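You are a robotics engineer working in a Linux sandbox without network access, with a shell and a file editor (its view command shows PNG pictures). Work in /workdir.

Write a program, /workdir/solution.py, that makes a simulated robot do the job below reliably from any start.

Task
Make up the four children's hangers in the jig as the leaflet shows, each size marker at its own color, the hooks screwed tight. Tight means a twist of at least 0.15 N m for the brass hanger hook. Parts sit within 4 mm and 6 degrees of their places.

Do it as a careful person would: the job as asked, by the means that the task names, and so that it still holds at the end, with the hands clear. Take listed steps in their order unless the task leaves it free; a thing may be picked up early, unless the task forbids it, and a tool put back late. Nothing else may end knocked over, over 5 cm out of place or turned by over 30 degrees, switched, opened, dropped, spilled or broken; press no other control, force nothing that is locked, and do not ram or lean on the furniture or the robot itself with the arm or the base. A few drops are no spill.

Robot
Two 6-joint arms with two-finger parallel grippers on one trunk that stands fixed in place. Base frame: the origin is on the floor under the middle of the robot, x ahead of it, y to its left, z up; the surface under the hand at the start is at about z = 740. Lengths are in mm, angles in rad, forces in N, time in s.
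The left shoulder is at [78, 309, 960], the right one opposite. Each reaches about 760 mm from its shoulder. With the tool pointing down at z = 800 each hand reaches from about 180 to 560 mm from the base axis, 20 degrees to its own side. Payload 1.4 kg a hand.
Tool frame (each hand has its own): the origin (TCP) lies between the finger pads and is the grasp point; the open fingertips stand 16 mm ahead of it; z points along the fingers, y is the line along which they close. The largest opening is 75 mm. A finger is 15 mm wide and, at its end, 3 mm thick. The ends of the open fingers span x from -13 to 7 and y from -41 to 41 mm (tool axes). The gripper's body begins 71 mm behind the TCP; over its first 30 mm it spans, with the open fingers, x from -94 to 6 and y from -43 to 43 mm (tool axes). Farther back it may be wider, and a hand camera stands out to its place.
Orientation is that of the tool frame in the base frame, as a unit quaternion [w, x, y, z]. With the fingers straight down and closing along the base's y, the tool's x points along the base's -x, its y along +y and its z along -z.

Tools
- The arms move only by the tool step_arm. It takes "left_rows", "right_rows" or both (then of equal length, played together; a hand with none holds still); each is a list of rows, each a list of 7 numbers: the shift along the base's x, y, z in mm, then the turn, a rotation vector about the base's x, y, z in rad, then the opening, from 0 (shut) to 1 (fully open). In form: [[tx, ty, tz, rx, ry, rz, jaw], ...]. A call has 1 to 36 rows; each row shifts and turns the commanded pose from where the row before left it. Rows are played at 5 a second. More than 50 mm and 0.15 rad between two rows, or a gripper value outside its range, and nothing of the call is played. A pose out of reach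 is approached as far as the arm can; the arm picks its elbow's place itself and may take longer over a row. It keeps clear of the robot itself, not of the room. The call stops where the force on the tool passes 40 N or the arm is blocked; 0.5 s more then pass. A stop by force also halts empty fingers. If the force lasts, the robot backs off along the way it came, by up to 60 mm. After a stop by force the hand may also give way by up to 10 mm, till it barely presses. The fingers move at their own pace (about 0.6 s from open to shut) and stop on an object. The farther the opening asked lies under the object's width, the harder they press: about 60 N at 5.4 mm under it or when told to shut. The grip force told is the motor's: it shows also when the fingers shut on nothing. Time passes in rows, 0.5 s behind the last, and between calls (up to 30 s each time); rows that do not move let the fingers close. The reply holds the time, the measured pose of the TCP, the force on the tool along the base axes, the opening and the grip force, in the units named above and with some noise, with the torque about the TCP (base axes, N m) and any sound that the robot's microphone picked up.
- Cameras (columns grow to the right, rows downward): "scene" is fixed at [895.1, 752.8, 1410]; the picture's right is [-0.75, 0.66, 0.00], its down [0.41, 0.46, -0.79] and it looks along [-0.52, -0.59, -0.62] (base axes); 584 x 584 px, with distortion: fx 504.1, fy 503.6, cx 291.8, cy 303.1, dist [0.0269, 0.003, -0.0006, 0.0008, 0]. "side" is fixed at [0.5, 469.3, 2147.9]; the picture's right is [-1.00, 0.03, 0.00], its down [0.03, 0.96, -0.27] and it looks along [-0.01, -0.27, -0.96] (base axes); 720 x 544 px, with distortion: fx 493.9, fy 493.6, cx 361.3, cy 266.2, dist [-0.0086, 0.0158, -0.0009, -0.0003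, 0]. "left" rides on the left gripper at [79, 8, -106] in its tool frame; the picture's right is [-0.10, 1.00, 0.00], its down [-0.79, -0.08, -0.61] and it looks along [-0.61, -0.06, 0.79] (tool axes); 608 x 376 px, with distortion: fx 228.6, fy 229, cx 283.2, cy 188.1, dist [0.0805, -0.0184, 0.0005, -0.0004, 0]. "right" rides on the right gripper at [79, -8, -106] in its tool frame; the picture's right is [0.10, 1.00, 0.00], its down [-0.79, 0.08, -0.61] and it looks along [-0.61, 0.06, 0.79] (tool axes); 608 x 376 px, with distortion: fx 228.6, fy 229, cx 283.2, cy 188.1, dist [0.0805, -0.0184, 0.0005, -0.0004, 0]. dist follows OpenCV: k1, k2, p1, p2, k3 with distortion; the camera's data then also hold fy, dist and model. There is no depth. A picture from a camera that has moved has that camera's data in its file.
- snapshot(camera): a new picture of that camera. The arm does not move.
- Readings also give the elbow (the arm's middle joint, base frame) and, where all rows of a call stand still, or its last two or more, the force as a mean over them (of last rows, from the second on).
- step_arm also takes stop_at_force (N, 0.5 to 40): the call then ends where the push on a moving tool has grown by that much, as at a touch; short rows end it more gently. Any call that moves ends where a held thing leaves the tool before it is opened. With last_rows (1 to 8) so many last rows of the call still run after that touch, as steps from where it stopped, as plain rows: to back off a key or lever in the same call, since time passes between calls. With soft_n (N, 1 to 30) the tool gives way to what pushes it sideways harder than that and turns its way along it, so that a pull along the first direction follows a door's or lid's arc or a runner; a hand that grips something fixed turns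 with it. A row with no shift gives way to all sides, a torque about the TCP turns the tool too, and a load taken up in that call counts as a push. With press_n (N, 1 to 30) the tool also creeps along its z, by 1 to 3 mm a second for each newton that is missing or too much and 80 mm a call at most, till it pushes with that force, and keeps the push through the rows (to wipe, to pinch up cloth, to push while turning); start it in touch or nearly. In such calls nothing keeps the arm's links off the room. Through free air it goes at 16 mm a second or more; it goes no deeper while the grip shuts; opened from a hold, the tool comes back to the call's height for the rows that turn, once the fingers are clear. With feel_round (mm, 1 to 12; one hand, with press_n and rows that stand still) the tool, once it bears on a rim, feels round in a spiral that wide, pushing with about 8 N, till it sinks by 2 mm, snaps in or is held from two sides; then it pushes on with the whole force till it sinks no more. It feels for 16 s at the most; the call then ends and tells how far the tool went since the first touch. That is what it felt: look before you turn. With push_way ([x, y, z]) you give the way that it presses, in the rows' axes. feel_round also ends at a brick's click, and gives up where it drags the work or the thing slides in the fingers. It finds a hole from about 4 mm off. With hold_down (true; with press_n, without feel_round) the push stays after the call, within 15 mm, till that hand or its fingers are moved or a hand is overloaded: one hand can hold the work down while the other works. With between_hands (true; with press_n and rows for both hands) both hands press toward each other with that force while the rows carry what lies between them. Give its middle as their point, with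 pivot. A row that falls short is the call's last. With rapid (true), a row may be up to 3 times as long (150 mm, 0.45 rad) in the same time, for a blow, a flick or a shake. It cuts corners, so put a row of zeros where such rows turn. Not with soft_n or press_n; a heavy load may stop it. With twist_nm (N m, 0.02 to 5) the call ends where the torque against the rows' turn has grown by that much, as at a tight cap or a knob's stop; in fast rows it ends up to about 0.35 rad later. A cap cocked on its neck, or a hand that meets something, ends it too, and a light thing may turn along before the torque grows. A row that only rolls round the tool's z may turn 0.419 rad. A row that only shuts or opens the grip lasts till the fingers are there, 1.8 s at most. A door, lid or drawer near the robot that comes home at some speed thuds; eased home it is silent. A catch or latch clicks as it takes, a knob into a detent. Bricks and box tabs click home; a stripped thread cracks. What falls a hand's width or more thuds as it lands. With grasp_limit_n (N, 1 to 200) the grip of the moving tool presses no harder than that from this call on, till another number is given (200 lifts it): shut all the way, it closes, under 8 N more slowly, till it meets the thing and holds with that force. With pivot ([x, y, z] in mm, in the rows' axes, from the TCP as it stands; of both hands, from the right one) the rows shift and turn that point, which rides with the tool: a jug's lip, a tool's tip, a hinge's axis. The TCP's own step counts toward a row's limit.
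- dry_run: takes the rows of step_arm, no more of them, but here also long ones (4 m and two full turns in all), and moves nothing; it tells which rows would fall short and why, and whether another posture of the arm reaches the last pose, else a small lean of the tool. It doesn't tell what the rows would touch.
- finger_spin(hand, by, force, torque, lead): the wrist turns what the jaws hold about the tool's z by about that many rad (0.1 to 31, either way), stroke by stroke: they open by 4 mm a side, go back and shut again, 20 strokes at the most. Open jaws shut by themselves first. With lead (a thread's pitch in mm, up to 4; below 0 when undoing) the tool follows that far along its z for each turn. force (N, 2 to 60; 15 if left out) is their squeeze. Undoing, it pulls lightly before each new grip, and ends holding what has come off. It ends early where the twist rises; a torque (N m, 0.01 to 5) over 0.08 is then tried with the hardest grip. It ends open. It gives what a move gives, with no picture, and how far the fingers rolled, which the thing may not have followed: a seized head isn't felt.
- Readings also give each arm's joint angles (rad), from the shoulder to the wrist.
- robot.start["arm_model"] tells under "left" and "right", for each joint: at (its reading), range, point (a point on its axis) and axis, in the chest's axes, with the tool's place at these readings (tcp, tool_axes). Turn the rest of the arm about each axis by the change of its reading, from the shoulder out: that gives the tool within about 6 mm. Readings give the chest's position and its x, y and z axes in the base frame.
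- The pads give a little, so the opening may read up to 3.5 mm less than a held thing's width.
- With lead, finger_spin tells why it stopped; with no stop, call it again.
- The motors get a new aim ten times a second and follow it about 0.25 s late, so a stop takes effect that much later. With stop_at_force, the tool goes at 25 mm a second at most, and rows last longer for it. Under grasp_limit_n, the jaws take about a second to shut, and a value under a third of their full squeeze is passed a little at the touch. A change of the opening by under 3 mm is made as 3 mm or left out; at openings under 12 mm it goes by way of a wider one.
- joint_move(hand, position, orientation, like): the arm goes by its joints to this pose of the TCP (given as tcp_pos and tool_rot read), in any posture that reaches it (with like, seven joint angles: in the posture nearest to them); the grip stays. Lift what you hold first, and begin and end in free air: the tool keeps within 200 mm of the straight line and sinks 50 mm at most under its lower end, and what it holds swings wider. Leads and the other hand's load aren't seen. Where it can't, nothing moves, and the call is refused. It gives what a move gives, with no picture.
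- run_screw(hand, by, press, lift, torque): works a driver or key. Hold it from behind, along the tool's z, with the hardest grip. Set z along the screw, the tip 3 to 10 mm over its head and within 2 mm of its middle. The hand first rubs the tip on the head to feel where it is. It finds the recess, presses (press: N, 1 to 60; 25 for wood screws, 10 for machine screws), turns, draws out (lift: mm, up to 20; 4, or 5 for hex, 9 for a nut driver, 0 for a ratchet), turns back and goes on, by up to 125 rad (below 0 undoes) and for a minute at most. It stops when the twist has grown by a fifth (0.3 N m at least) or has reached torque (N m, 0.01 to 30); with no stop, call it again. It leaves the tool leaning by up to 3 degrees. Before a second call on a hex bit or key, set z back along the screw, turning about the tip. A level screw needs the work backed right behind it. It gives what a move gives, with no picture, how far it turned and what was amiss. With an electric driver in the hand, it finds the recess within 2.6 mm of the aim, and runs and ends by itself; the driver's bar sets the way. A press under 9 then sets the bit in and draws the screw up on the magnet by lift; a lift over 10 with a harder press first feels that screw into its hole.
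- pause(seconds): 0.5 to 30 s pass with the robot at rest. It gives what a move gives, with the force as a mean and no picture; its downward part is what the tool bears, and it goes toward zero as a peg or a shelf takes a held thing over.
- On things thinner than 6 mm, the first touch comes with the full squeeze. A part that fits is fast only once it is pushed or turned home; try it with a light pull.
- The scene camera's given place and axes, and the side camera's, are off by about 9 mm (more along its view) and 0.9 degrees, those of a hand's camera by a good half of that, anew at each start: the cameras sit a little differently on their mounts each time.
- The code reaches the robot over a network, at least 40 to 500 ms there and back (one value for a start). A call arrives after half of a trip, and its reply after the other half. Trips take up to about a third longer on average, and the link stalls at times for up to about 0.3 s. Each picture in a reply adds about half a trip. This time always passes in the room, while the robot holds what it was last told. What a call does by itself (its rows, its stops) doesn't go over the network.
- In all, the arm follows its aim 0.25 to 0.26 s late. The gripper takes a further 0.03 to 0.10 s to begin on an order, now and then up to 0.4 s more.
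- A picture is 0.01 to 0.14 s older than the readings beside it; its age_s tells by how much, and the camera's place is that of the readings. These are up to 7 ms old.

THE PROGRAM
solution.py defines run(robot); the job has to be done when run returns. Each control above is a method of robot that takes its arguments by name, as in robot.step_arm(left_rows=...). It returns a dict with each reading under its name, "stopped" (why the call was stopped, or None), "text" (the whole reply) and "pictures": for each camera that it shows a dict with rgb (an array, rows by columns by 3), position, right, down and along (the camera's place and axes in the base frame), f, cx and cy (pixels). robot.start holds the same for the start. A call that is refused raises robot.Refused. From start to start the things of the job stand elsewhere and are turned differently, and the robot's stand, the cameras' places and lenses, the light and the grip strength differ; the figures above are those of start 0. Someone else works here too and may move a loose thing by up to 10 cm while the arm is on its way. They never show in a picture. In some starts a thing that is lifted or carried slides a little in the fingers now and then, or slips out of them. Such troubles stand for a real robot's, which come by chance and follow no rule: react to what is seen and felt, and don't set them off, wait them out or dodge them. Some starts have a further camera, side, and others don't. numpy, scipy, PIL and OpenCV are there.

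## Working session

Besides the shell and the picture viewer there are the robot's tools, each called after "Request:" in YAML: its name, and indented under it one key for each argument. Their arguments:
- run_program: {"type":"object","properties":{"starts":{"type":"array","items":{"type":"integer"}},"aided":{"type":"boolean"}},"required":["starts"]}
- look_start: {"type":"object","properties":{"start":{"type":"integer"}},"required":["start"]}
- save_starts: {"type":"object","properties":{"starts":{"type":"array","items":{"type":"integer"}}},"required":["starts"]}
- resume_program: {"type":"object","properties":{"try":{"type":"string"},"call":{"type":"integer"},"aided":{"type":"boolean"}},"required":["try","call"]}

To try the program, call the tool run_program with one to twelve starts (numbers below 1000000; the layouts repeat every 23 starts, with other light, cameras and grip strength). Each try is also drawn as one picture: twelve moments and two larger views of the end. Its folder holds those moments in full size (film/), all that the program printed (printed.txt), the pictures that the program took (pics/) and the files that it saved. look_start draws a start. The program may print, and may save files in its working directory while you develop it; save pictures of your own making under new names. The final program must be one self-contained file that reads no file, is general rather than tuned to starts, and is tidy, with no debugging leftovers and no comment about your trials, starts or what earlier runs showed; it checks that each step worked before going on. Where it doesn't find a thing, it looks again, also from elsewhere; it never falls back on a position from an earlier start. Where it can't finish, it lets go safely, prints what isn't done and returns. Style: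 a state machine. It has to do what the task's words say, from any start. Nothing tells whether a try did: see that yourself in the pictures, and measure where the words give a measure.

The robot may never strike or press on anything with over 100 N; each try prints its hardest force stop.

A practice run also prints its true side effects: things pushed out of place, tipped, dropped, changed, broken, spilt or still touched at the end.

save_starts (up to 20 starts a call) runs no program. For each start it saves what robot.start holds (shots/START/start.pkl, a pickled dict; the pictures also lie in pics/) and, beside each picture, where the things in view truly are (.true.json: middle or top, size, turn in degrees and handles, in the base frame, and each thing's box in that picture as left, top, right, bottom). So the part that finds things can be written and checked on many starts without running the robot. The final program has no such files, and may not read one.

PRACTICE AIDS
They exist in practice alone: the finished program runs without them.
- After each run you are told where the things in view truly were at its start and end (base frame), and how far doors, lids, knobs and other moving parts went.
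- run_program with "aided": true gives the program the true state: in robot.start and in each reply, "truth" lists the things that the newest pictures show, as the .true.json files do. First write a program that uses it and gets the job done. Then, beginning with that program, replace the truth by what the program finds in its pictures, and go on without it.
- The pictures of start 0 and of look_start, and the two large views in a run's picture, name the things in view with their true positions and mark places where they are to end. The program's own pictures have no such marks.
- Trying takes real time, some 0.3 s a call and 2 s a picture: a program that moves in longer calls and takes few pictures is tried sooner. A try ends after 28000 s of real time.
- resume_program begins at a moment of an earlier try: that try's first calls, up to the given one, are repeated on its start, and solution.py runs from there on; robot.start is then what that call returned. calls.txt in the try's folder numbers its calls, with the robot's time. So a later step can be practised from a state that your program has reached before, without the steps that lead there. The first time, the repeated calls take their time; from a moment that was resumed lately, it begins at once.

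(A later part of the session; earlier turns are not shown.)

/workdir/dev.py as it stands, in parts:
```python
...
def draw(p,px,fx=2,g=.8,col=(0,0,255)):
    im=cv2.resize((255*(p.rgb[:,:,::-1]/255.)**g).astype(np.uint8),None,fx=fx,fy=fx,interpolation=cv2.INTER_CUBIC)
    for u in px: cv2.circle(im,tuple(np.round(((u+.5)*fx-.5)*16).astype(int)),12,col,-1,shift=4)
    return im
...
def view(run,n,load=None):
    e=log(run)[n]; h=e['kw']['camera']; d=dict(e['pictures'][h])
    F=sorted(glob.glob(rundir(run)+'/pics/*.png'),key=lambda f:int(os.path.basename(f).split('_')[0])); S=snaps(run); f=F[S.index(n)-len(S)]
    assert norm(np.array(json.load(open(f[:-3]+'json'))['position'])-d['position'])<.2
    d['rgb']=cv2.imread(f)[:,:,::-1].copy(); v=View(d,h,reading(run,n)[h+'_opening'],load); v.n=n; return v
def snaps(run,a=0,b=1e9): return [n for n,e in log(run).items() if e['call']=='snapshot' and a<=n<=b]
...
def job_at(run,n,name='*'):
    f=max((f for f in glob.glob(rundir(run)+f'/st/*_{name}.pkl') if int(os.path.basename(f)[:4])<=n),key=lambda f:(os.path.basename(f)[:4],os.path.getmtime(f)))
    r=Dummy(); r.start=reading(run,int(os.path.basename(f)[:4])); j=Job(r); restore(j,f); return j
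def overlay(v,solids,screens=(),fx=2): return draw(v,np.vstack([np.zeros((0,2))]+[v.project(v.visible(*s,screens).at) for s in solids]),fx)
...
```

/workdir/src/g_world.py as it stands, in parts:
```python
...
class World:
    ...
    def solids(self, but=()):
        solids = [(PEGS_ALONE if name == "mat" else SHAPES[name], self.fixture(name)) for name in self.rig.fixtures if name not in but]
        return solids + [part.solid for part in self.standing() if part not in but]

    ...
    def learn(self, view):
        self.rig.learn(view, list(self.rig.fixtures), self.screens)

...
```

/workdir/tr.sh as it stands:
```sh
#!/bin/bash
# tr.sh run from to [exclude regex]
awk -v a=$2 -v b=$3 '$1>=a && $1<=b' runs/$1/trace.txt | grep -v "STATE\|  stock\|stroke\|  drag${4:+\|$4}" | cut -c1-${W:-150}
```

```bash
cd /workdir; for s in 1 14 15 12; do echo "=== $s"; grep -n -i "setback" runs/022_start$s/printed.txt | head -14; grep -n -i "setback" runs/022_start$s/trace.txt | head -5 | cut -c1-150; done; cat exp/rec.py
```

```text
=== 1
1:Setback: the blue cannot be brought to its place.
2:Setback: something is in the way of the fingers.
3:Setback: the blue does not sit in the fingers as it should.
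4:Setback: something is in the way of the fingers.
5:Setback: something is in the way of the fingers.
6:Setback: there is no way to take the blue.
7:Setback: there is no way to take the blue.
8:Setback: there is no way to take the blue.
9:Setback: there is no way to take the blue.
10:Setback: there is no way to take the blue.
11:Setback: there is no way to take the blue.
279: 585 SETBACK the blue cannot be brought to its place (thread_disc hold_over)
284: 593 SETBACK something is in the way of the fingers (free_hands set_down descend)
289: 596 SETBACK the blue does not sit in the fingers as it should (free_hands set_down look_at_load)
294: 605 SETBACK something is in the way of the fingers (free_hands set_down descend)
299: 615 SETBACK something is in the way of the fingers (free_hands set_down descend)
=== 14
1:Setback: the ring does not sit in the fingers as it should.
2:Setback: the ring cannot be brought to its place.
3:Setback: the ring cannot be brought to its place.
4:Setback: the ring cannot be brought to its place.
5:Setback: the ring cannot be brought to its place.
6:Setback: the ring cannot be brought to its place.
7:Setback: the ring cannot be brought to its place.
8:Setback: the ring cannot be brought to its place.
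9:Setback: the ring cannot be brought to its place.
10:Setback: the ring cannot be brought to its place.
11:Setback: the ring cannot be brought to its place.
221: 522 SETBACK the ring does not sit in the fingers as it should (pick look_at_load)
250: 587 SETBACK the ring cannot be brought to its place (thread_disc hold_over)
279: 658 SETBACK the ring cannot be brought to its place (thread_disc hold_over)
308: 725 SETBACK the ring cannot be brought to its place (thread_disc hold_over)
339: 794 SETBACK the ring cannot be brought to its place (thread_disc hold_over)
=== 15
1:Setback: the yellow cannot be brought to its place.
2:Setback: the yellow cannot be brought to its place.
3:Setback: the yellow cannot be brought to its place.
4:Setback: the yellow cannot be brought to its place.
5:Setback: the yellow cannot be brought to its place.
6:Setback: there is no way to take the yellow.
7:Setback: there is no way to take the yellow.
8:Setback: there is no way to take the yellow.
9:Setback: there is no way to take the yellow.
10:Setback: there is no way to take the yellow.
11:Setback: there is no way to take the yellow.
338: 741 SETBACK the yellow cannot be brought to its place (thread_disc hold_over)
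367: 811 SETBACK the yellow cannot be brought to its place (thread_disc hold_over)
396: 879 SETBACK the yellow cannot be brought to its place (thread_disc hold_over)
425: 938 SETBACK the yellow cannot be brought to its place (thread_disc hold_over)
454:1004 SETBACK the yellow cannot be brought to its place (thread_disc hold_over)
=== 12
1:Setback: there is no way to take the pink.
2:Setback: there is no way to take the pink.
3:Setback: there is no way to take the pink.
4:Setback: there is no way to take the pink.
5:Setback: there is no way to take the pink.
6:Setback: there is no way to take the pink.
7:Setback: there is no way to take the pink.
8:Setback: there is no way to take the pink.
9:Setback: there is no way to take the pink.
10:Setback: there is no way to take the pink.
11:Setback: there is no way to take the pink.
205: 430 SETBACK there is no way to take the pink ()
215: 443 SETBACK there is no way to take the pink ()
225: 454 SETBACK there is no way to take the pink ()
235: 465 SETBACK there is no way to take the pink ()
245: 476 SETBACK there is no way to take the pink ()


import glob, os, pickle, time, traceback
np.set_printoptions(suppress=True,precision=1,linewidth=400)
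def show(a,b): return difference(a,b)/[1,1,1,DEG,DEG,DEG]
def show_in(tool,a,b): return np.r_[tool[:3,:3].T@(b[:3,3]-a[:3,3]),tool[:3,:3].T@turn_vector(b[:3,:3]@a[:3,:3].T)/DEG]
TRACE=[]
def fmt(x):
    if isinstance(x,(float,np.floating)): return '%.2f'%x
    if isinstance(x,dict): return '{'+' '.join(f'{k}:{fmt(v)}' for k,v in x.items())+'}'
    if isinstance(x,(list,tuple)): return '('+' '.join(map(fmt,x))+')'
    return ' '.join(str(x).split()) if isinstance(x,np.ndarray) else str(x)
def trace(*a):
    r=Rec.one
    with open('trace.txt','a') as f: f.write(f'{r.n:4d} '+' '.join(map(fmt,a))+'\n')
class Rec:
    one=None
    def __init__(s,robot):
        Rec.one=s; s.r=robot; s.start=robot.start; s.Refused=robot.Refused; s.n=0; s.t=robot.start.get('t',0); s.log=[]; s.keep(robot.start,'start',{})
    def keep(s,o,name,kw):
        s.log.append(dict(o,call=name,kw=kw,n=s.n,pictures={c:{k:v for k,v in p.items() if k!='rgb'} for c,p in (o.get('pictures') or {}).items()}))
    def __getattr__(s,name):
        def f(**kw):
            s.n+=1; o=getattr(s.r,name)(**kw); s.keep(o,name,kw); s.last=o; s.t=o.get('t',s.t)
            for line in o.get('text','').split('\n'):
                if any(w in line.lower() for w in ('sound','heard','thud','click','crack')): trace('SOUND',line[:200])
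            return o
        return f
    def save(s): pickle.dump(s.log,open('log.pkl','wb'))
def dump(job,name):
    w=job.world; r=job.robot; ix=lambda p: w.parts.index(p) if p in w.parts else None
    os.makedirs('st',exist_ok=True)
    pickle.dump(dict(rig={k:q for k,q in vars(w.rig).items() if k!='shapes'},world={k:q for k,q in vars(w).items() if k not in('rig','arms','parts','keep_out')},
      keep_out=[(s.low,s.high,p) for s,p in w.keep_out],state=name,resume=job.resume.__name__,part=ix(job.part),
      job={k:q for k,q in vars(job).items() if k not in('robot','world','left','right','resume','part')},
      parts=[{k:q for k,q in vars(p).items() if k not in('shape','rig')} for p in w.parts],n=r.n,number=next(View.numbers),
      arms={h:dict({k:q for k,q in vars(a).items() if k not in('robot','world','rig','held')},held=ix(a.held)) for h,a in w.arms.items()}),open(f'st/{r.n:04d}_{name}.pkl','wb'))
def restore(job,f):
    w=job.world; s=pickle.load(open(f,'rb')); vars(w.rig).update(s['rig']); w.rig.shapes={n:SHAPES[n] for n in w.rig.fixtures}; vars(w).update(s['world'])
    w.keep_out=[(Shape([box(*np.c_[a,b].ravel(),None,200)]),p) for a,b,p in s['keep_out']]
    for d in s['parts']:
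        p=Part('ring',w.rig,'mat',np.eye(4),0); vars(p).update(d,shape=SHAPES[d['kind']]); w.parts.append(p)
    for h,d in s['arms'].items(): vars(w.arms[h]).update(d); w.arms[h].held=None if d['held'] is None else w.parts[d['held']]
    vars(job).update(s['job']); job.resume=getattr(job,s['resume']); job.part=None if s['part'] is None else w.parts[s['part']]
    View.numbers=itertools.count(s['number']+1); job.robot.n=s['n']
    return getattr(job,s['state'])
def wrap_states(job,until):
    def wrapped(name,f):
        def g(self):
            if name not in('survey','choose'): dump(self,name)
            trace('STATE',name,round(self.robot.t),'cpu',round(time.process_time()))
            if until(self,name): return None
            try: return f(self)
            except (Setback,self.robot.Refused) as e: trace('SETBACK',e,[fr.name for fr in traceback.extract_tb(e.__traceback__)][2:]); raise
        g.__name__=name; return g
    for name in ('survey','place_jig','choose','seek','fetch','pass_on','mount','screw','check','inspect','recover','finish'):
        setattr(Job,name,wrapped(name,getattr(Job,name)))
def run(robot):
    robot=Rec(robot); wrap_states(None,UNTIL); job=Job(robot); state=job.survey
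    try:
        if robot.t>0: state=restore(job,RESUME)
        BEFORE(job); job.run(state); job.report()
    except Exception: trace(traceback.format_exc()); traceback.print_exc(limit=-2)
    finally: robot.save(); trace('END',round(robot.t),'cpu',round(time.process_time()))
UNTIL=lambda job,name: job.attempts['setbacks']>12
BEFORE=lambda job: None
RESUME=None
```

```bash
cd /workdir; W=210 ./tr.sh 022_start1 520 625 "  hop"; echo; echo ======14; W=210 ./tr.sh 022_start14 440 590 "  hop"
```

```text
 521   load ring 33.50 ((0.86 [ 0.1 -0.1 0.1 0. 0.4 -0. ]) (0.87 [-0.2 -0.1 0.6 0.1 0.4 -0.1])) 2
 521    merits (0.95 0.84)
 521   hanger 0 0.69 None moved [0. 0.1 0. ] off [ 0.3 -0.4 0.6 0.5 0.1 0.1]
 529   down [ 0.8 0.3 -30. ] [0.5 0. 0.7]
 535   on stud ring 0.74 [ 1.9 -0.6 -0.4]
 535   hanger 0 0.87 0.74 moved [ 2.3 -0.6 -0.2] off [ 2.6 -1. 0.4 0.6 0.8 -0.2]
 535   on stud ring 0.82 [-0. -0.2 -0.2]
 535 == blue 3 1
 539 pick left blue [ 493.1 -162.9 756.1] 0 5.50 [ 0.4 -0.4 -0.8] 36.80
 543   again blue 0.85 [-1.1 0.9 -0.2] {mat:0.76}
 551   grasp blue [-0.7 0.1 -0.2] 19.20 [-0.7 0.4 -0.3]
 553   load blue 19.20 ((0.80 [-0.2 -0. 0.1 -0. 0.7 0. ]) (0.81 [-0.7 0. 0.7 -0.2 1. 0.1])) 2
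 553    merits (0.89 0.77)
 555   load blue 19.20 ((0.71 [ 0. 0.1 0.1 -0. 0.3 0. ]) (0.74 [-1.1 0.1 1.6 -0.2 0.4 0.1])) 2
 555    merits (0.81 0.65)
 562 seen jig ({jig:0.61 rack:1.00 mat:0.59} {jig:0.72} {jig:0.55 rack:0.94 mat:0.54}) [-0. 0. 0. 0. 0. 0.]
 568   hanger 3 0.76 0.73 moved [ 0.6 -0.3 -1.3] off [ 0.2 0.4 -1. -0.3 -0.5 0.3]
 570   load blue 19.20 ((0.73 [-0. 0.1 0.1 -0.1 0.1 0. ]) (0.76 [-0.8 0. 1.2 -0.3 -0.8 0.3])) 2
 570    merits (0.83 0.69)
 577 seen jig ({jig:0.60 rack:1.00 mat:0.60} {jig:0.69} {jig:0.54 rack:0.94 mat:0.53}) [-0. 0. 0. 0. 0. 0.]
 583   hanger 3 0.82 0.78 moved [-0.6 0.3 1.3] off [-0.4 0.7 0.3 -0.6 -0.2 0.3]
 585   load blue 19.20 ((0.79 [-0.3 0. 0.2 -0. 0.8 0. ]) (0.79 [-1. -0.1 1.2 -0.1 0.9 0.1])) 2
 585    merits (0.87 0.71)
 585 SETBACK the blue cannot be brought to its place (thread_disc hold_over)
 586 set down blue [364.7 2.9 757.3] [ 0.6 -0.2 -0.8] 0
 588   load blue 19.20 ((0.74 [ 0. -0.1 0.1 -0. 0.2 0. ]) (0.75 [-0.9 -0.2 1.5 0.1 -1.2 -0.1])) 2
 588    merits (0.84 0.67)
 593 SETBACK something is in the way of the fingers (free_hands set_down descend)
 594 set down blue [364.6 3. 757.4] [ 0.6 -0.2 -0.8] 0
 596   load blue 18.60 ((0.07 [-0.3 -0. -0. -0. 0. 0. ]) (0.12 [ 0.2 0.1 -3.4 -0.2 -14.2 -0. ])) 6
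 596    merits (0.17 -0.01 0.26 0.12 0.23 0.22)
 596 SETBACK the blue does not sit in the fingers as it should (free_hands set_down look_at_load)
 597 set down blue [364.6 3. 757.4] [ 0.6 -0.2 -0.8] 0
 599   load blue 18.60 ((0.03 [-0.2 -0. -0. -0. 0.1 0. ]) (0.17 [ -0.7 -0. -2. 0.2 -10.4 -0.1])) 6
 599    merits (0.13 0.12 0.17 0.17 0.49 0.23)
 605 SETBACK something is in the way of the fingers (free_hands set_down descend)
 606 set down blue [402.5 -46.4 762.5] [ 0.7 -0.2 -0.7] 0
 609   load blue 18.60 ((0.16 [-0.4 0. -0. 0. -0. -0. ]) (0.31 [-0.1 0. -1.1 0.6 -3.2 -0.5])) 6
 609    merits (0.25 0.28 0.16 0.25 0.06 0.00)
 615 SETBACK something is in the way of the fingers (free_hands set_down descend)
 624 seen jig ({jig:0.61 rack:1.00 mat:0.61} {jig:0.55 rack:0.98 mat:0.52} {jig:0.69}) [-0. 0. 0. 0. 0. 0.]

======14
 440   grasp ring [-0.8 -0.6 0.5] 34.70 [ 1. -2. 3.8]
 442   load ring 34.70 ((0.80 [ 0.4 -0.1 -0.2 0.1 -0.5 0. ]) (0.82 [ 1. -0. -1.3 0.5 0.1 0. ])) 2
 442    merits (0.88 0.74)
 444   load ring 34.70 ((0.72 [ 0.2 -0. -0.1 0. -0.3 0. ]) (0.72 [ 0.7 -0. -0.9 -0. -0.3 0. ])) 2
 444    merits (0.81 0.67)
 444   hanger 0 0.63 None moved [-0.1 0.2 -0. ] off [-0.5 0.1 0.3 0.2 -0.3 0.2]
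 466   down [ 1.7 0.8 -31.3] [-0.8 -0.2 0.3]
 472   on stud ring 0.74 [ 1. -0.2 -0.6]
 472   hanger 0 0.83 0.70 moved [ 1.2 -0.2 -0.2] off [ 0.7 -0.1 0.1 0.2 -0. 0.1]
 472   on stud ring 0.74 [ 0. -0. -0.4]
 472 == ring 2 1
 476 pick left ring [397.2 -67. 752.6] 0 0.00 [ 0. 0. -1.] 52.00
 479   again ring 0.96 [ 0.1 -0.2 -0. ] {mat:0.60}
 488   grasp ring [-0. -0. -0.7] 33.30 [ 2.9 -3.2 3.3]
 490   load ring 33.30 ((0.86 [ 1.9 0.1 0.4 0. -0. -0. ]) (0.62 [-2. -0.1 5.9 0. -4.7 0.1])) 2
 490    merits (0.93 0.35)
 492   load ring 33.30 ((0.57 [ 0.3 -0. 0.1 0. 0.1 -0. ]) (0.67 [-0.7 -0.2 1.6 0.3 -0.9 0. ])) 2
 492    merits (0.67 0.59)
 492   hanger 2 0.61 None moved [0. 0. 0.] off [-2.5 0.1 0.7 -0.1 -1.2 0. ]
 500   down [ -0.7 -0.2 -31.4] [1. 0.2 2.2]
 506   on stud ring 0.77 [-0.1 0.2 -0. ]
 506   hanger 2 0.87 0.72 moved [ 0. 0.2 -0.2] off [-2.4 0.3 0.5 -0.2 -1. -0.1]
 506   on stud ring 0.78 [-0. 0. 0.1]
 506 == ring 1 1
 510 pick left ring [371.5 325.4 753.8] 38 0.00 [ 0.6 0.1 -0.8] 52.00
 513   again ring 0.67 [-0. 0.1 0.1] {jig:0.57 rack:0.98 mat:0.41}
 520   grasp ring [ 0.5 -0. 0.5] 34.20 [ 1.3 -0.4 1.8]
 522   load ring 33.40 ((0.21 [ 0.8 -0. -0. 0. -0.3 -0. ]) (0.32 [ 1.8 -0.1 -1.4 0.4 -2.1 0. ])) 6
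 522    merits (0.29 0.22 0.08 0.15 -0.09 0.05)
 522 SETBACK the ring does not sit in the fingers as it should (pick look_at_load)
 523 set down ring [313. -0. 758.3] [ 0. 0. -1.] 0
 525   load ring 33.40 ((0.72 [ 1. -0. -0.1 0.1 -1.4 0. ]) (0.77 [ 1. -0.1 -0.1 1.1 -3.6 0.2])) 2
 525    merits (0.80 0.74)
 540 seen jig ({jig:0.68 mat:0.93} {jig:0.68 rack:0.99 mat:0.70} {jig:0.61 rack:0.99 mat:0.81}) [ 0. 0. 0. 0. 0. -0.]
 540 == ring 1 2
 544 pick left ring [312. 1.3 744.6] 0 0.00 [ 0. 0. -1.] 52.00
 547   again ring 0.91 [-0.2 -1. 0. ] {jig:0.41 mat:0.80}
 552   grasp ring [-0.2 0.6 0.5] 34.20 [ 0.9 -1.6 5.9]
 554   load ring 34.20 ((0.79 [-0.3 -0. -0.2 -0. -1.1 -0. ]) (0.79 [-0. -0. -0.5 -0.1 -2.2 0. ])) 2
 554    merits (0.88 0.77)
 557   load ring 34.20 ((0.51 [ 0.3 -0.1 -0.1 0. -0.4 0. ]) (0.60 [ 0.9 -0.1 -1.2 0.2 -1. -0. ])) 2
 557    merits (0.60 0.53)
 557   hanger 1 0.05 None moved [-0. 0.1 0. ] off [-1.6 0. 0.4 0.2 -0.7 0.1]
 564 seen jig ({jig:0.72 rack:0.98 mat:0.69} {jig:0.59 rack:0.99 mat:0.82} {jig:0.72 mat:0.98}) [ 0. 0. 0. 0. 0. -0.]
 570   hanger 1 0.08 None moved [-1. 0.2 -0.4] off [-1.6 0. 0.4 0.2 -0.7 0.1]
 572   load ring 34.20 ((0.47 [ 0.2 0. -0. -0. -0. -0. ]) (0.56 [ 2.2 0. -4.9 0.8 -10.6 0.1])) 6
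 572    merits (0.57 0.32 0.18 0.44 0.08 0.32)
 572   hanger 1 0.05 None moved [ 0. 0. -0.] off [-1.6 0. 0.4 0.2 -0.7 0.1]
 579 seen jig ({jig:0.72 rack:0.99 mat:0.70} {jig:0.56 rack:0.69 mat:0.94} {jig:0.72 mat:1.00}) [ 0. 0. 0. 0. 0. -0.]
 585   hanger 1 0.10 None moved [-2. 0.2 -0.5] off [-1.6 0. 0.4 0.2 -0.7 0.1]
 587   load ring 34.20 ((0.50 [ 0.1 -0. -0. -0. -0.1 -0. ]) (0.56 [ 1.7 0. -4. 0.7 -9.4 0.1])) 6
 587    merits (0.59 0.37 0.13 0.48 0.05 0.39)
 587   hanger 1 0.03 None moved [ 0. 0. -0.] off [-1.6 0. 0.4 0.2 -0.7 0.1]
 587 SETBACK the ring cannot be brought to its place (thread_disc hold_over)
 588 set down ring [313. 0.1 758. ] [-0. 0. -1.] 0
 590   load ring 34.20 ((0.90 [-0.2 -0. -0.1 0.1 -0.4 0. ]) (0.90 [-0. -0. -0.3 0.3 -0.7 0. ])) 2
 590    merits (1.00 0.89)
```

```bash
cd /workdir; cat > tmp/c1.py <<'E'
from dev import *
run='022_start1'
j=job_at(run,555,'mount'); v=view(run,555,(j.left.held.shape,j.left.hold)); j.world.learn(v); print(v.seen)
a=overlay(v,j.world.solids(),j.world.solids())
run='022_start14'
j=job_at(run,510,'fetch')
ims=[a]
for n in snaps(run,505,526): print(n)
for n in (508,513,522):
    v=view(run,n); ims.append(draw(v,[]))
cv2.imwrite('tmp/o.png',cv2.resize(np.vstack([np.hstack(ims[:2]),np.hstack(ims[2:])]),None,fx=.7,fy=.7,interpolation=cv2.INTER_AREA))
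E
python3 -c "exec(open('tmp/c1.py').read())"; cat src/g_world.py
```

```text
{'jig': 0.09552641831586182, 'mat': 0.777707772250145}
506
508
510
513
522
525


# ======================================================================================
# What is known of the work place
# ======================================================================================

# Grades, from 0 to 1, for how well the pictures bear a part out.
PLAUSIBLE, SURE = 0.42, 0.62


class Part:
    """A thing of the job. Its pose is kept against a fixture, so that it moves with what is learnt of that."""

    def __init__(self, kind, rig, anchor, frame, grade):
        self.kind, self.shape, self.rig = kind, SHAPES[kind], rig
        self.grade, self.slot, self.trials = grade, None, 0
        self.done = self.tight = False
        self.put(frame, anchor)

    def put(self, frame, anchor=None):
        self.anchor = anchor or self.anchor
        self.local = inverse(self.rig.pose_of(self.anchor)) @ frame

    @property
    def pose(self):
        return self.rig.pose_of(self.anchor) @ self.local

    @property
    def at(self):
        return apply(self.pose, self.shape.middle)

    @property
    def solid(self):
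        return self.shape, self.pose


class World:
    def __init__(self):
        self.rig = Rig()
        self.arms, self.white = {}, {}
        self.parts, self.patches = [], []
        self.keep_out = [(Shape([box(150, 900, -700, 900, 0, 125, None, 60)]), pose(EZ * TABLE))]
        self.edge, self.last_loss, self.fallen = None, None, False

    def fixture(self, name):
        return self.rig.pose_of(name)

    def add(self, kind, anchor, frame, grade=0.0):
        self.parts.append(Part(kind, self.rig, anchor, frame, grade))
        return self.parts[-1]

    def standing(self):
        """The parts that no hand holds."""
        held = [arm.held for arm in self.arms.values()]
        return [part for part in self.parts if part not in held]

    def loose(self, kind=None):
        return [part for part in self.standing() if part.slot is None and kind in (None, part.kind)]

    def stack(self, slot):
        """The parts of one hanger, from the body up."""
        return sorted([part for part in self.standing() if part.slot == slot], key=lambda part: part.at[2])

    def lose(self, part):
        self.parts.remove(part)
        if part.grade > SURE:
            self.last_loss = part.at

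    def sure_of(self, kind):
        return sum(part.kind == kind and part.grade > SURE for part in self.parts)

    def footprint(self, name, spacing=10.0):
        low, high = SHAPES[name].low, SHAPES[name].high
        return apply(self.fixture(name), Marks.rectangle(low[0], high[0], low[1], high[1], 0, "any", spacing).at)

    def mark_bounds(self, views):
        """The table's near edge, and a bound on the right beyond which a wall may stand."""
        rims = np.vstack([self.footprint(name) for name in ("rack", "mat")])
        self.edge = table_edge(views, rims[:, 0].min())
        wall = min([self.fixture("mat")[1, 3] - 335] + [part.at[1] - 75 for part in self.parts])
        self.keep_out = [(Shape([box(150, 900, wall - 100, wall, 0, 600, None, 200)]), pose(EZ * TABLE))]

    def solids(self, but=()):
        solids = [(PEGS_ALONE if name == "mat" else SHAPES[name], self.fixture(name)) for name in self.rig.fixtures if name not in but]
        return solids + [part.solid for part in self.standing() if part not in but]

    def obstacles(self, arm, but=()):
        others = [solid for other in self.arms.values() if other is not arm and other not in but for solid in other.solids()]
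        return self.keep_out + self.solids(but) + others

    def screens(self, rig, values):
        """The hanger bodies, which hide much of the fixtures; until they are found, they are taken to be in the rack."""
        bodies = [rig.pose_of(part.anchor, values) @ part.local for part in self.standing() if part.kind == "body"]
        if not self.parts and "rack" in rig.fixtures:
            bodies = [rig.pose_of("rack", values) @ pose((0, y, PLATE)) for y in RACK_SLOTS]
        return [(SHAPES["body"], frame) for frame in bodies]

    def learn(self, view):
        self.rig.learn(view, list(self.rig.fixtures), self.screens)

    def ground(self, points, rim=0.0):
        """The height of the table, or of a fixture's plate, under points; plates count as wider by `rim`."""
        heights = np.full(np.shape(points)[:-1], TABLE)
        for name in self.rig.fixtures:
            over = (np.abs(apply(inverse(self.fixture(name)), points)[..., :2]) < SHAPES[name].high[:2] + rim).all(-1)
            heights = np.where(over, TABLE + (JIG_PLATE if name == "jig" else PLATE), heights)
        return heights

    def headroom(self, solids, rim=1.5):
        """How high above the ground the lowest of these solids is."""
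        points = np.vstack([apply(frame, shape.points) for shape, frame in solids])
        points = points[points[:, 2] < points[:, 2].min() + JIG_PLATE]
        return float((points[:, 2] - self.ground(points, rim)).min())

    def likeness(self, view, kind):
        """For each pixel, from 0 to 1, how much its colour is that of this kind of part."""
        chroma = view.chroma - self.white[view.hand]
        shares, misses = [], []
        for ground in GROUND_HUES:
            way, rest = np.float32(HUES[kind]) - ground, chroma - ground
            shares.append(rest @ way / (way @ way))
            misses.append(np.abs(rest @ unit((way[1], -way[0]))))
        share = np.minimum(*shares)
        return np.float32(np.clip((share - 0.3) / 0.35, 0, 1) * np.clip((0.12 + 0.13 * share - np.minimum(*misses)) / 0.1, 0, 1))


# ======================================================================================
# Finding the fixtures
# ======================================================================================

def ground_map(view, image, z, xs, ys):
    """An image of the view laid out on a level at height z, and where the view shows that level."""
    points = np.stack(np.broadcast_arrays(xs[:, None], ys[None, :], float(z)), -1)
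    pixels, shown = view.locate(points)
    return view.sample(image, pixels), shown


def table_hue(views):
    """The colour cast of a camera, read from the bare table."""
    hues = []
    for view in views:
        image = np.dstack([view.chroma, view.smooth.mean(2)])
        values, shown = ground_map(view, image, TABLE, np.arange(330, 640, 6), np.arange(-400, 750, 6))
        values = values[shown]
        hues.append(values[values[:, 2] > np.median(values[:, 2]), :2])
    return np.median(np.vstack(hues), 0)


def table_edge(views, farthest):
    """The x at which the table begins: where the floor gives way to it, at the latest under the fixtures."""
    xs, ys = np.arange(140, farthest + 9, 3.0), np.arange(-150, 520, 10.0)
    rises, counts = 0.0, 0.5
    for view in views:
        bright, shown = ground_map(view, np.log(view.smooth.mean(2) + 8), TABLE, xs, ys)
        shown = shown[6:] & shown[:-6]
        rises, counts = rises + np.clip(bright[6:] - bright[:-6], -0.2, 0.8) * shown, counts + shown
    merit = (rises / counts).mean(1)
    return xs[3:-3][merit > 0.85 * merit.max()].max() if merit.max() > 0.2 else farthest


def scan_plate(view, name, count):
    """Likely places (merit, x, y, yaw) of a fixture's plate in a picture."""
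    step, shape = 4.0, SHAPES[name]
    xs, ys = np.arange(80, 880, step), np.arange(-560, 860, step)
    colours, shown = ground_map(view, np.log(view.smooth + 8), TABLE + PLATE, xs, ys)
    green = cv2.blur(colours @ np.float32([-0.5, 1, -0.5]), (3, 3))
    dark = -cv2.blur(colours.mean(2), (3, 3))
    layers = np.stack([green / 0.12, dark / 0.6] if name != "jig" else [dark / 0.6, (dark - 5 * green) / 0.6])
    rim = Marks.rectangle(shape.low[0], shape.high[0], shape.low[1], shape.high[1], 0, "any", 24)
    edge, found = 48, []
    size = len(xs) - 2 * edge, len(ys) - 2 * edge
    for yaw in np.arange(0, 180, 5) * DEG:
        merit = np.zeros(size, np.float32)
        for at, out in zip(rim.at, rim.out):
            probes = [np.round((turn(EZ * yaw) @ (at + out * k))[:2] / step).astype(int) + edge for k in (-10, 10)]
            inner, outer = (np.s_[..., i:i + size[0], j:j + size[1]] for i, j in probes)
            merit += np.clip((layers[inner] - layers[outer]).min(0), -0.3, 1) * (shown[inner] & shown[outer])
        i, j = np.unravel_index(merit.argmax(), size)
        found.append((merit[i, j] / len(rim), xs[i + edge], ys[j + edge], wrap(yaw, math.pi)))
    best = []
    for place in sorted(found, reverse=True):
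        if all(math.dist(place[1:3], other[1:3]) > 40 or abs(wrap(place[3] - other[3], math.pi)) > 15 * DEG for other in best):
            best.append(place)
    return best[:count]


def find_fixture(world, name, views, within):
    """Try the likeliest places of a fixture on these views and keep the one that agrees best.

    One that was known before is first tried near its old place, and is taken not to have been turned round."""
    shape = world.rig.shapes.get(name, PLAIN_JIG if name == "jig" else SHAPES[name])
    places = [(place, view) for view in views for place in scan_plate(view, name, 3) if within[0] < place[2] < within[1]]
    if name in world.rig.fixtures:
        old = world.rig.values[world.rig.fixtures[name]]
        places = [((1.0, *old), view) for view in views[:1]] + [((*p[:3], old[2] + wrap(p[3] - old[2], math.pi)), view) for p, view in places]
    best, tried = (0.0, None, None), []
    for (_, x, y, yaw), source in sorted(places, key=lambda pair: -pair[0][0]):
        if len(tried) >= 5 or best[0] > 0.6 or any(math.dist((x, y), t[:2]) < 25 and abs(wrap(yaw - t[2], math.pi)) < 8 * DEG for t in tried):
            continue
        tried.append((x, y, yaw))
        trial, copies = world.rig.copy(), [copy.copy(view) for view in sorted(views, key=lambda v: v is not source)]
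        trial.place(name, shape, (x, y, yaw))
        for view in copies:
            trial.learn(view, list(trial.fixtures), world.screens)
        seen = [view.seen[name] for view in copies if name in view.seen]
        merit = sum(seen) / (len(seen) + 0.3)
        if merit > best[0]:
            best = merit, trial.values[trial.fixtures[name]], source
    if best[0] < 0.35:
        return False
    world.rig.place(name, shape, best[1])
    for view in sorted(views, key=lambda v: v is not best[2]):
        world.learn(view)
    return True


def read_patches(world, views):
    """Find the jig's strip, and which colour lies at each slot. Tells whether that is plain to see."""
    spots = np.array([[[(k * (x + dx), k * -57, JIG_PLATE) for dx in range(-20, 21, 8)] for x in SLOTS] for k in (1, -1)])
    votes = np.zeros((2, 4, 4))
    for view in views:
        pixels, shown = view.locate(apply(world.fixture("jig"), spots.reshape(8, -1, 3)))
        for k, colour in enumerate(COLOURS):
            votes[..., k] += (view.sample(world.likeness(view, colour), pixels) * shown).mean(1).reshape(2, 4)
    readings = [(votes[side, range(4), order], side, order) for side in (0, 1) for order in itertools.permutations(range(4))]
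    support, side, order = max(readings, key=lambda reading: reading[0].sum())
    if support.min() < 0.5:
        return False
    world.patches = [COLOURS[k] for k in order]
    world.rig.place("jig", SHAPES["jig"], world.rig.values[world.rig.fixtures["jig"]] + (0, 0, side * math.pi))
    return True
```

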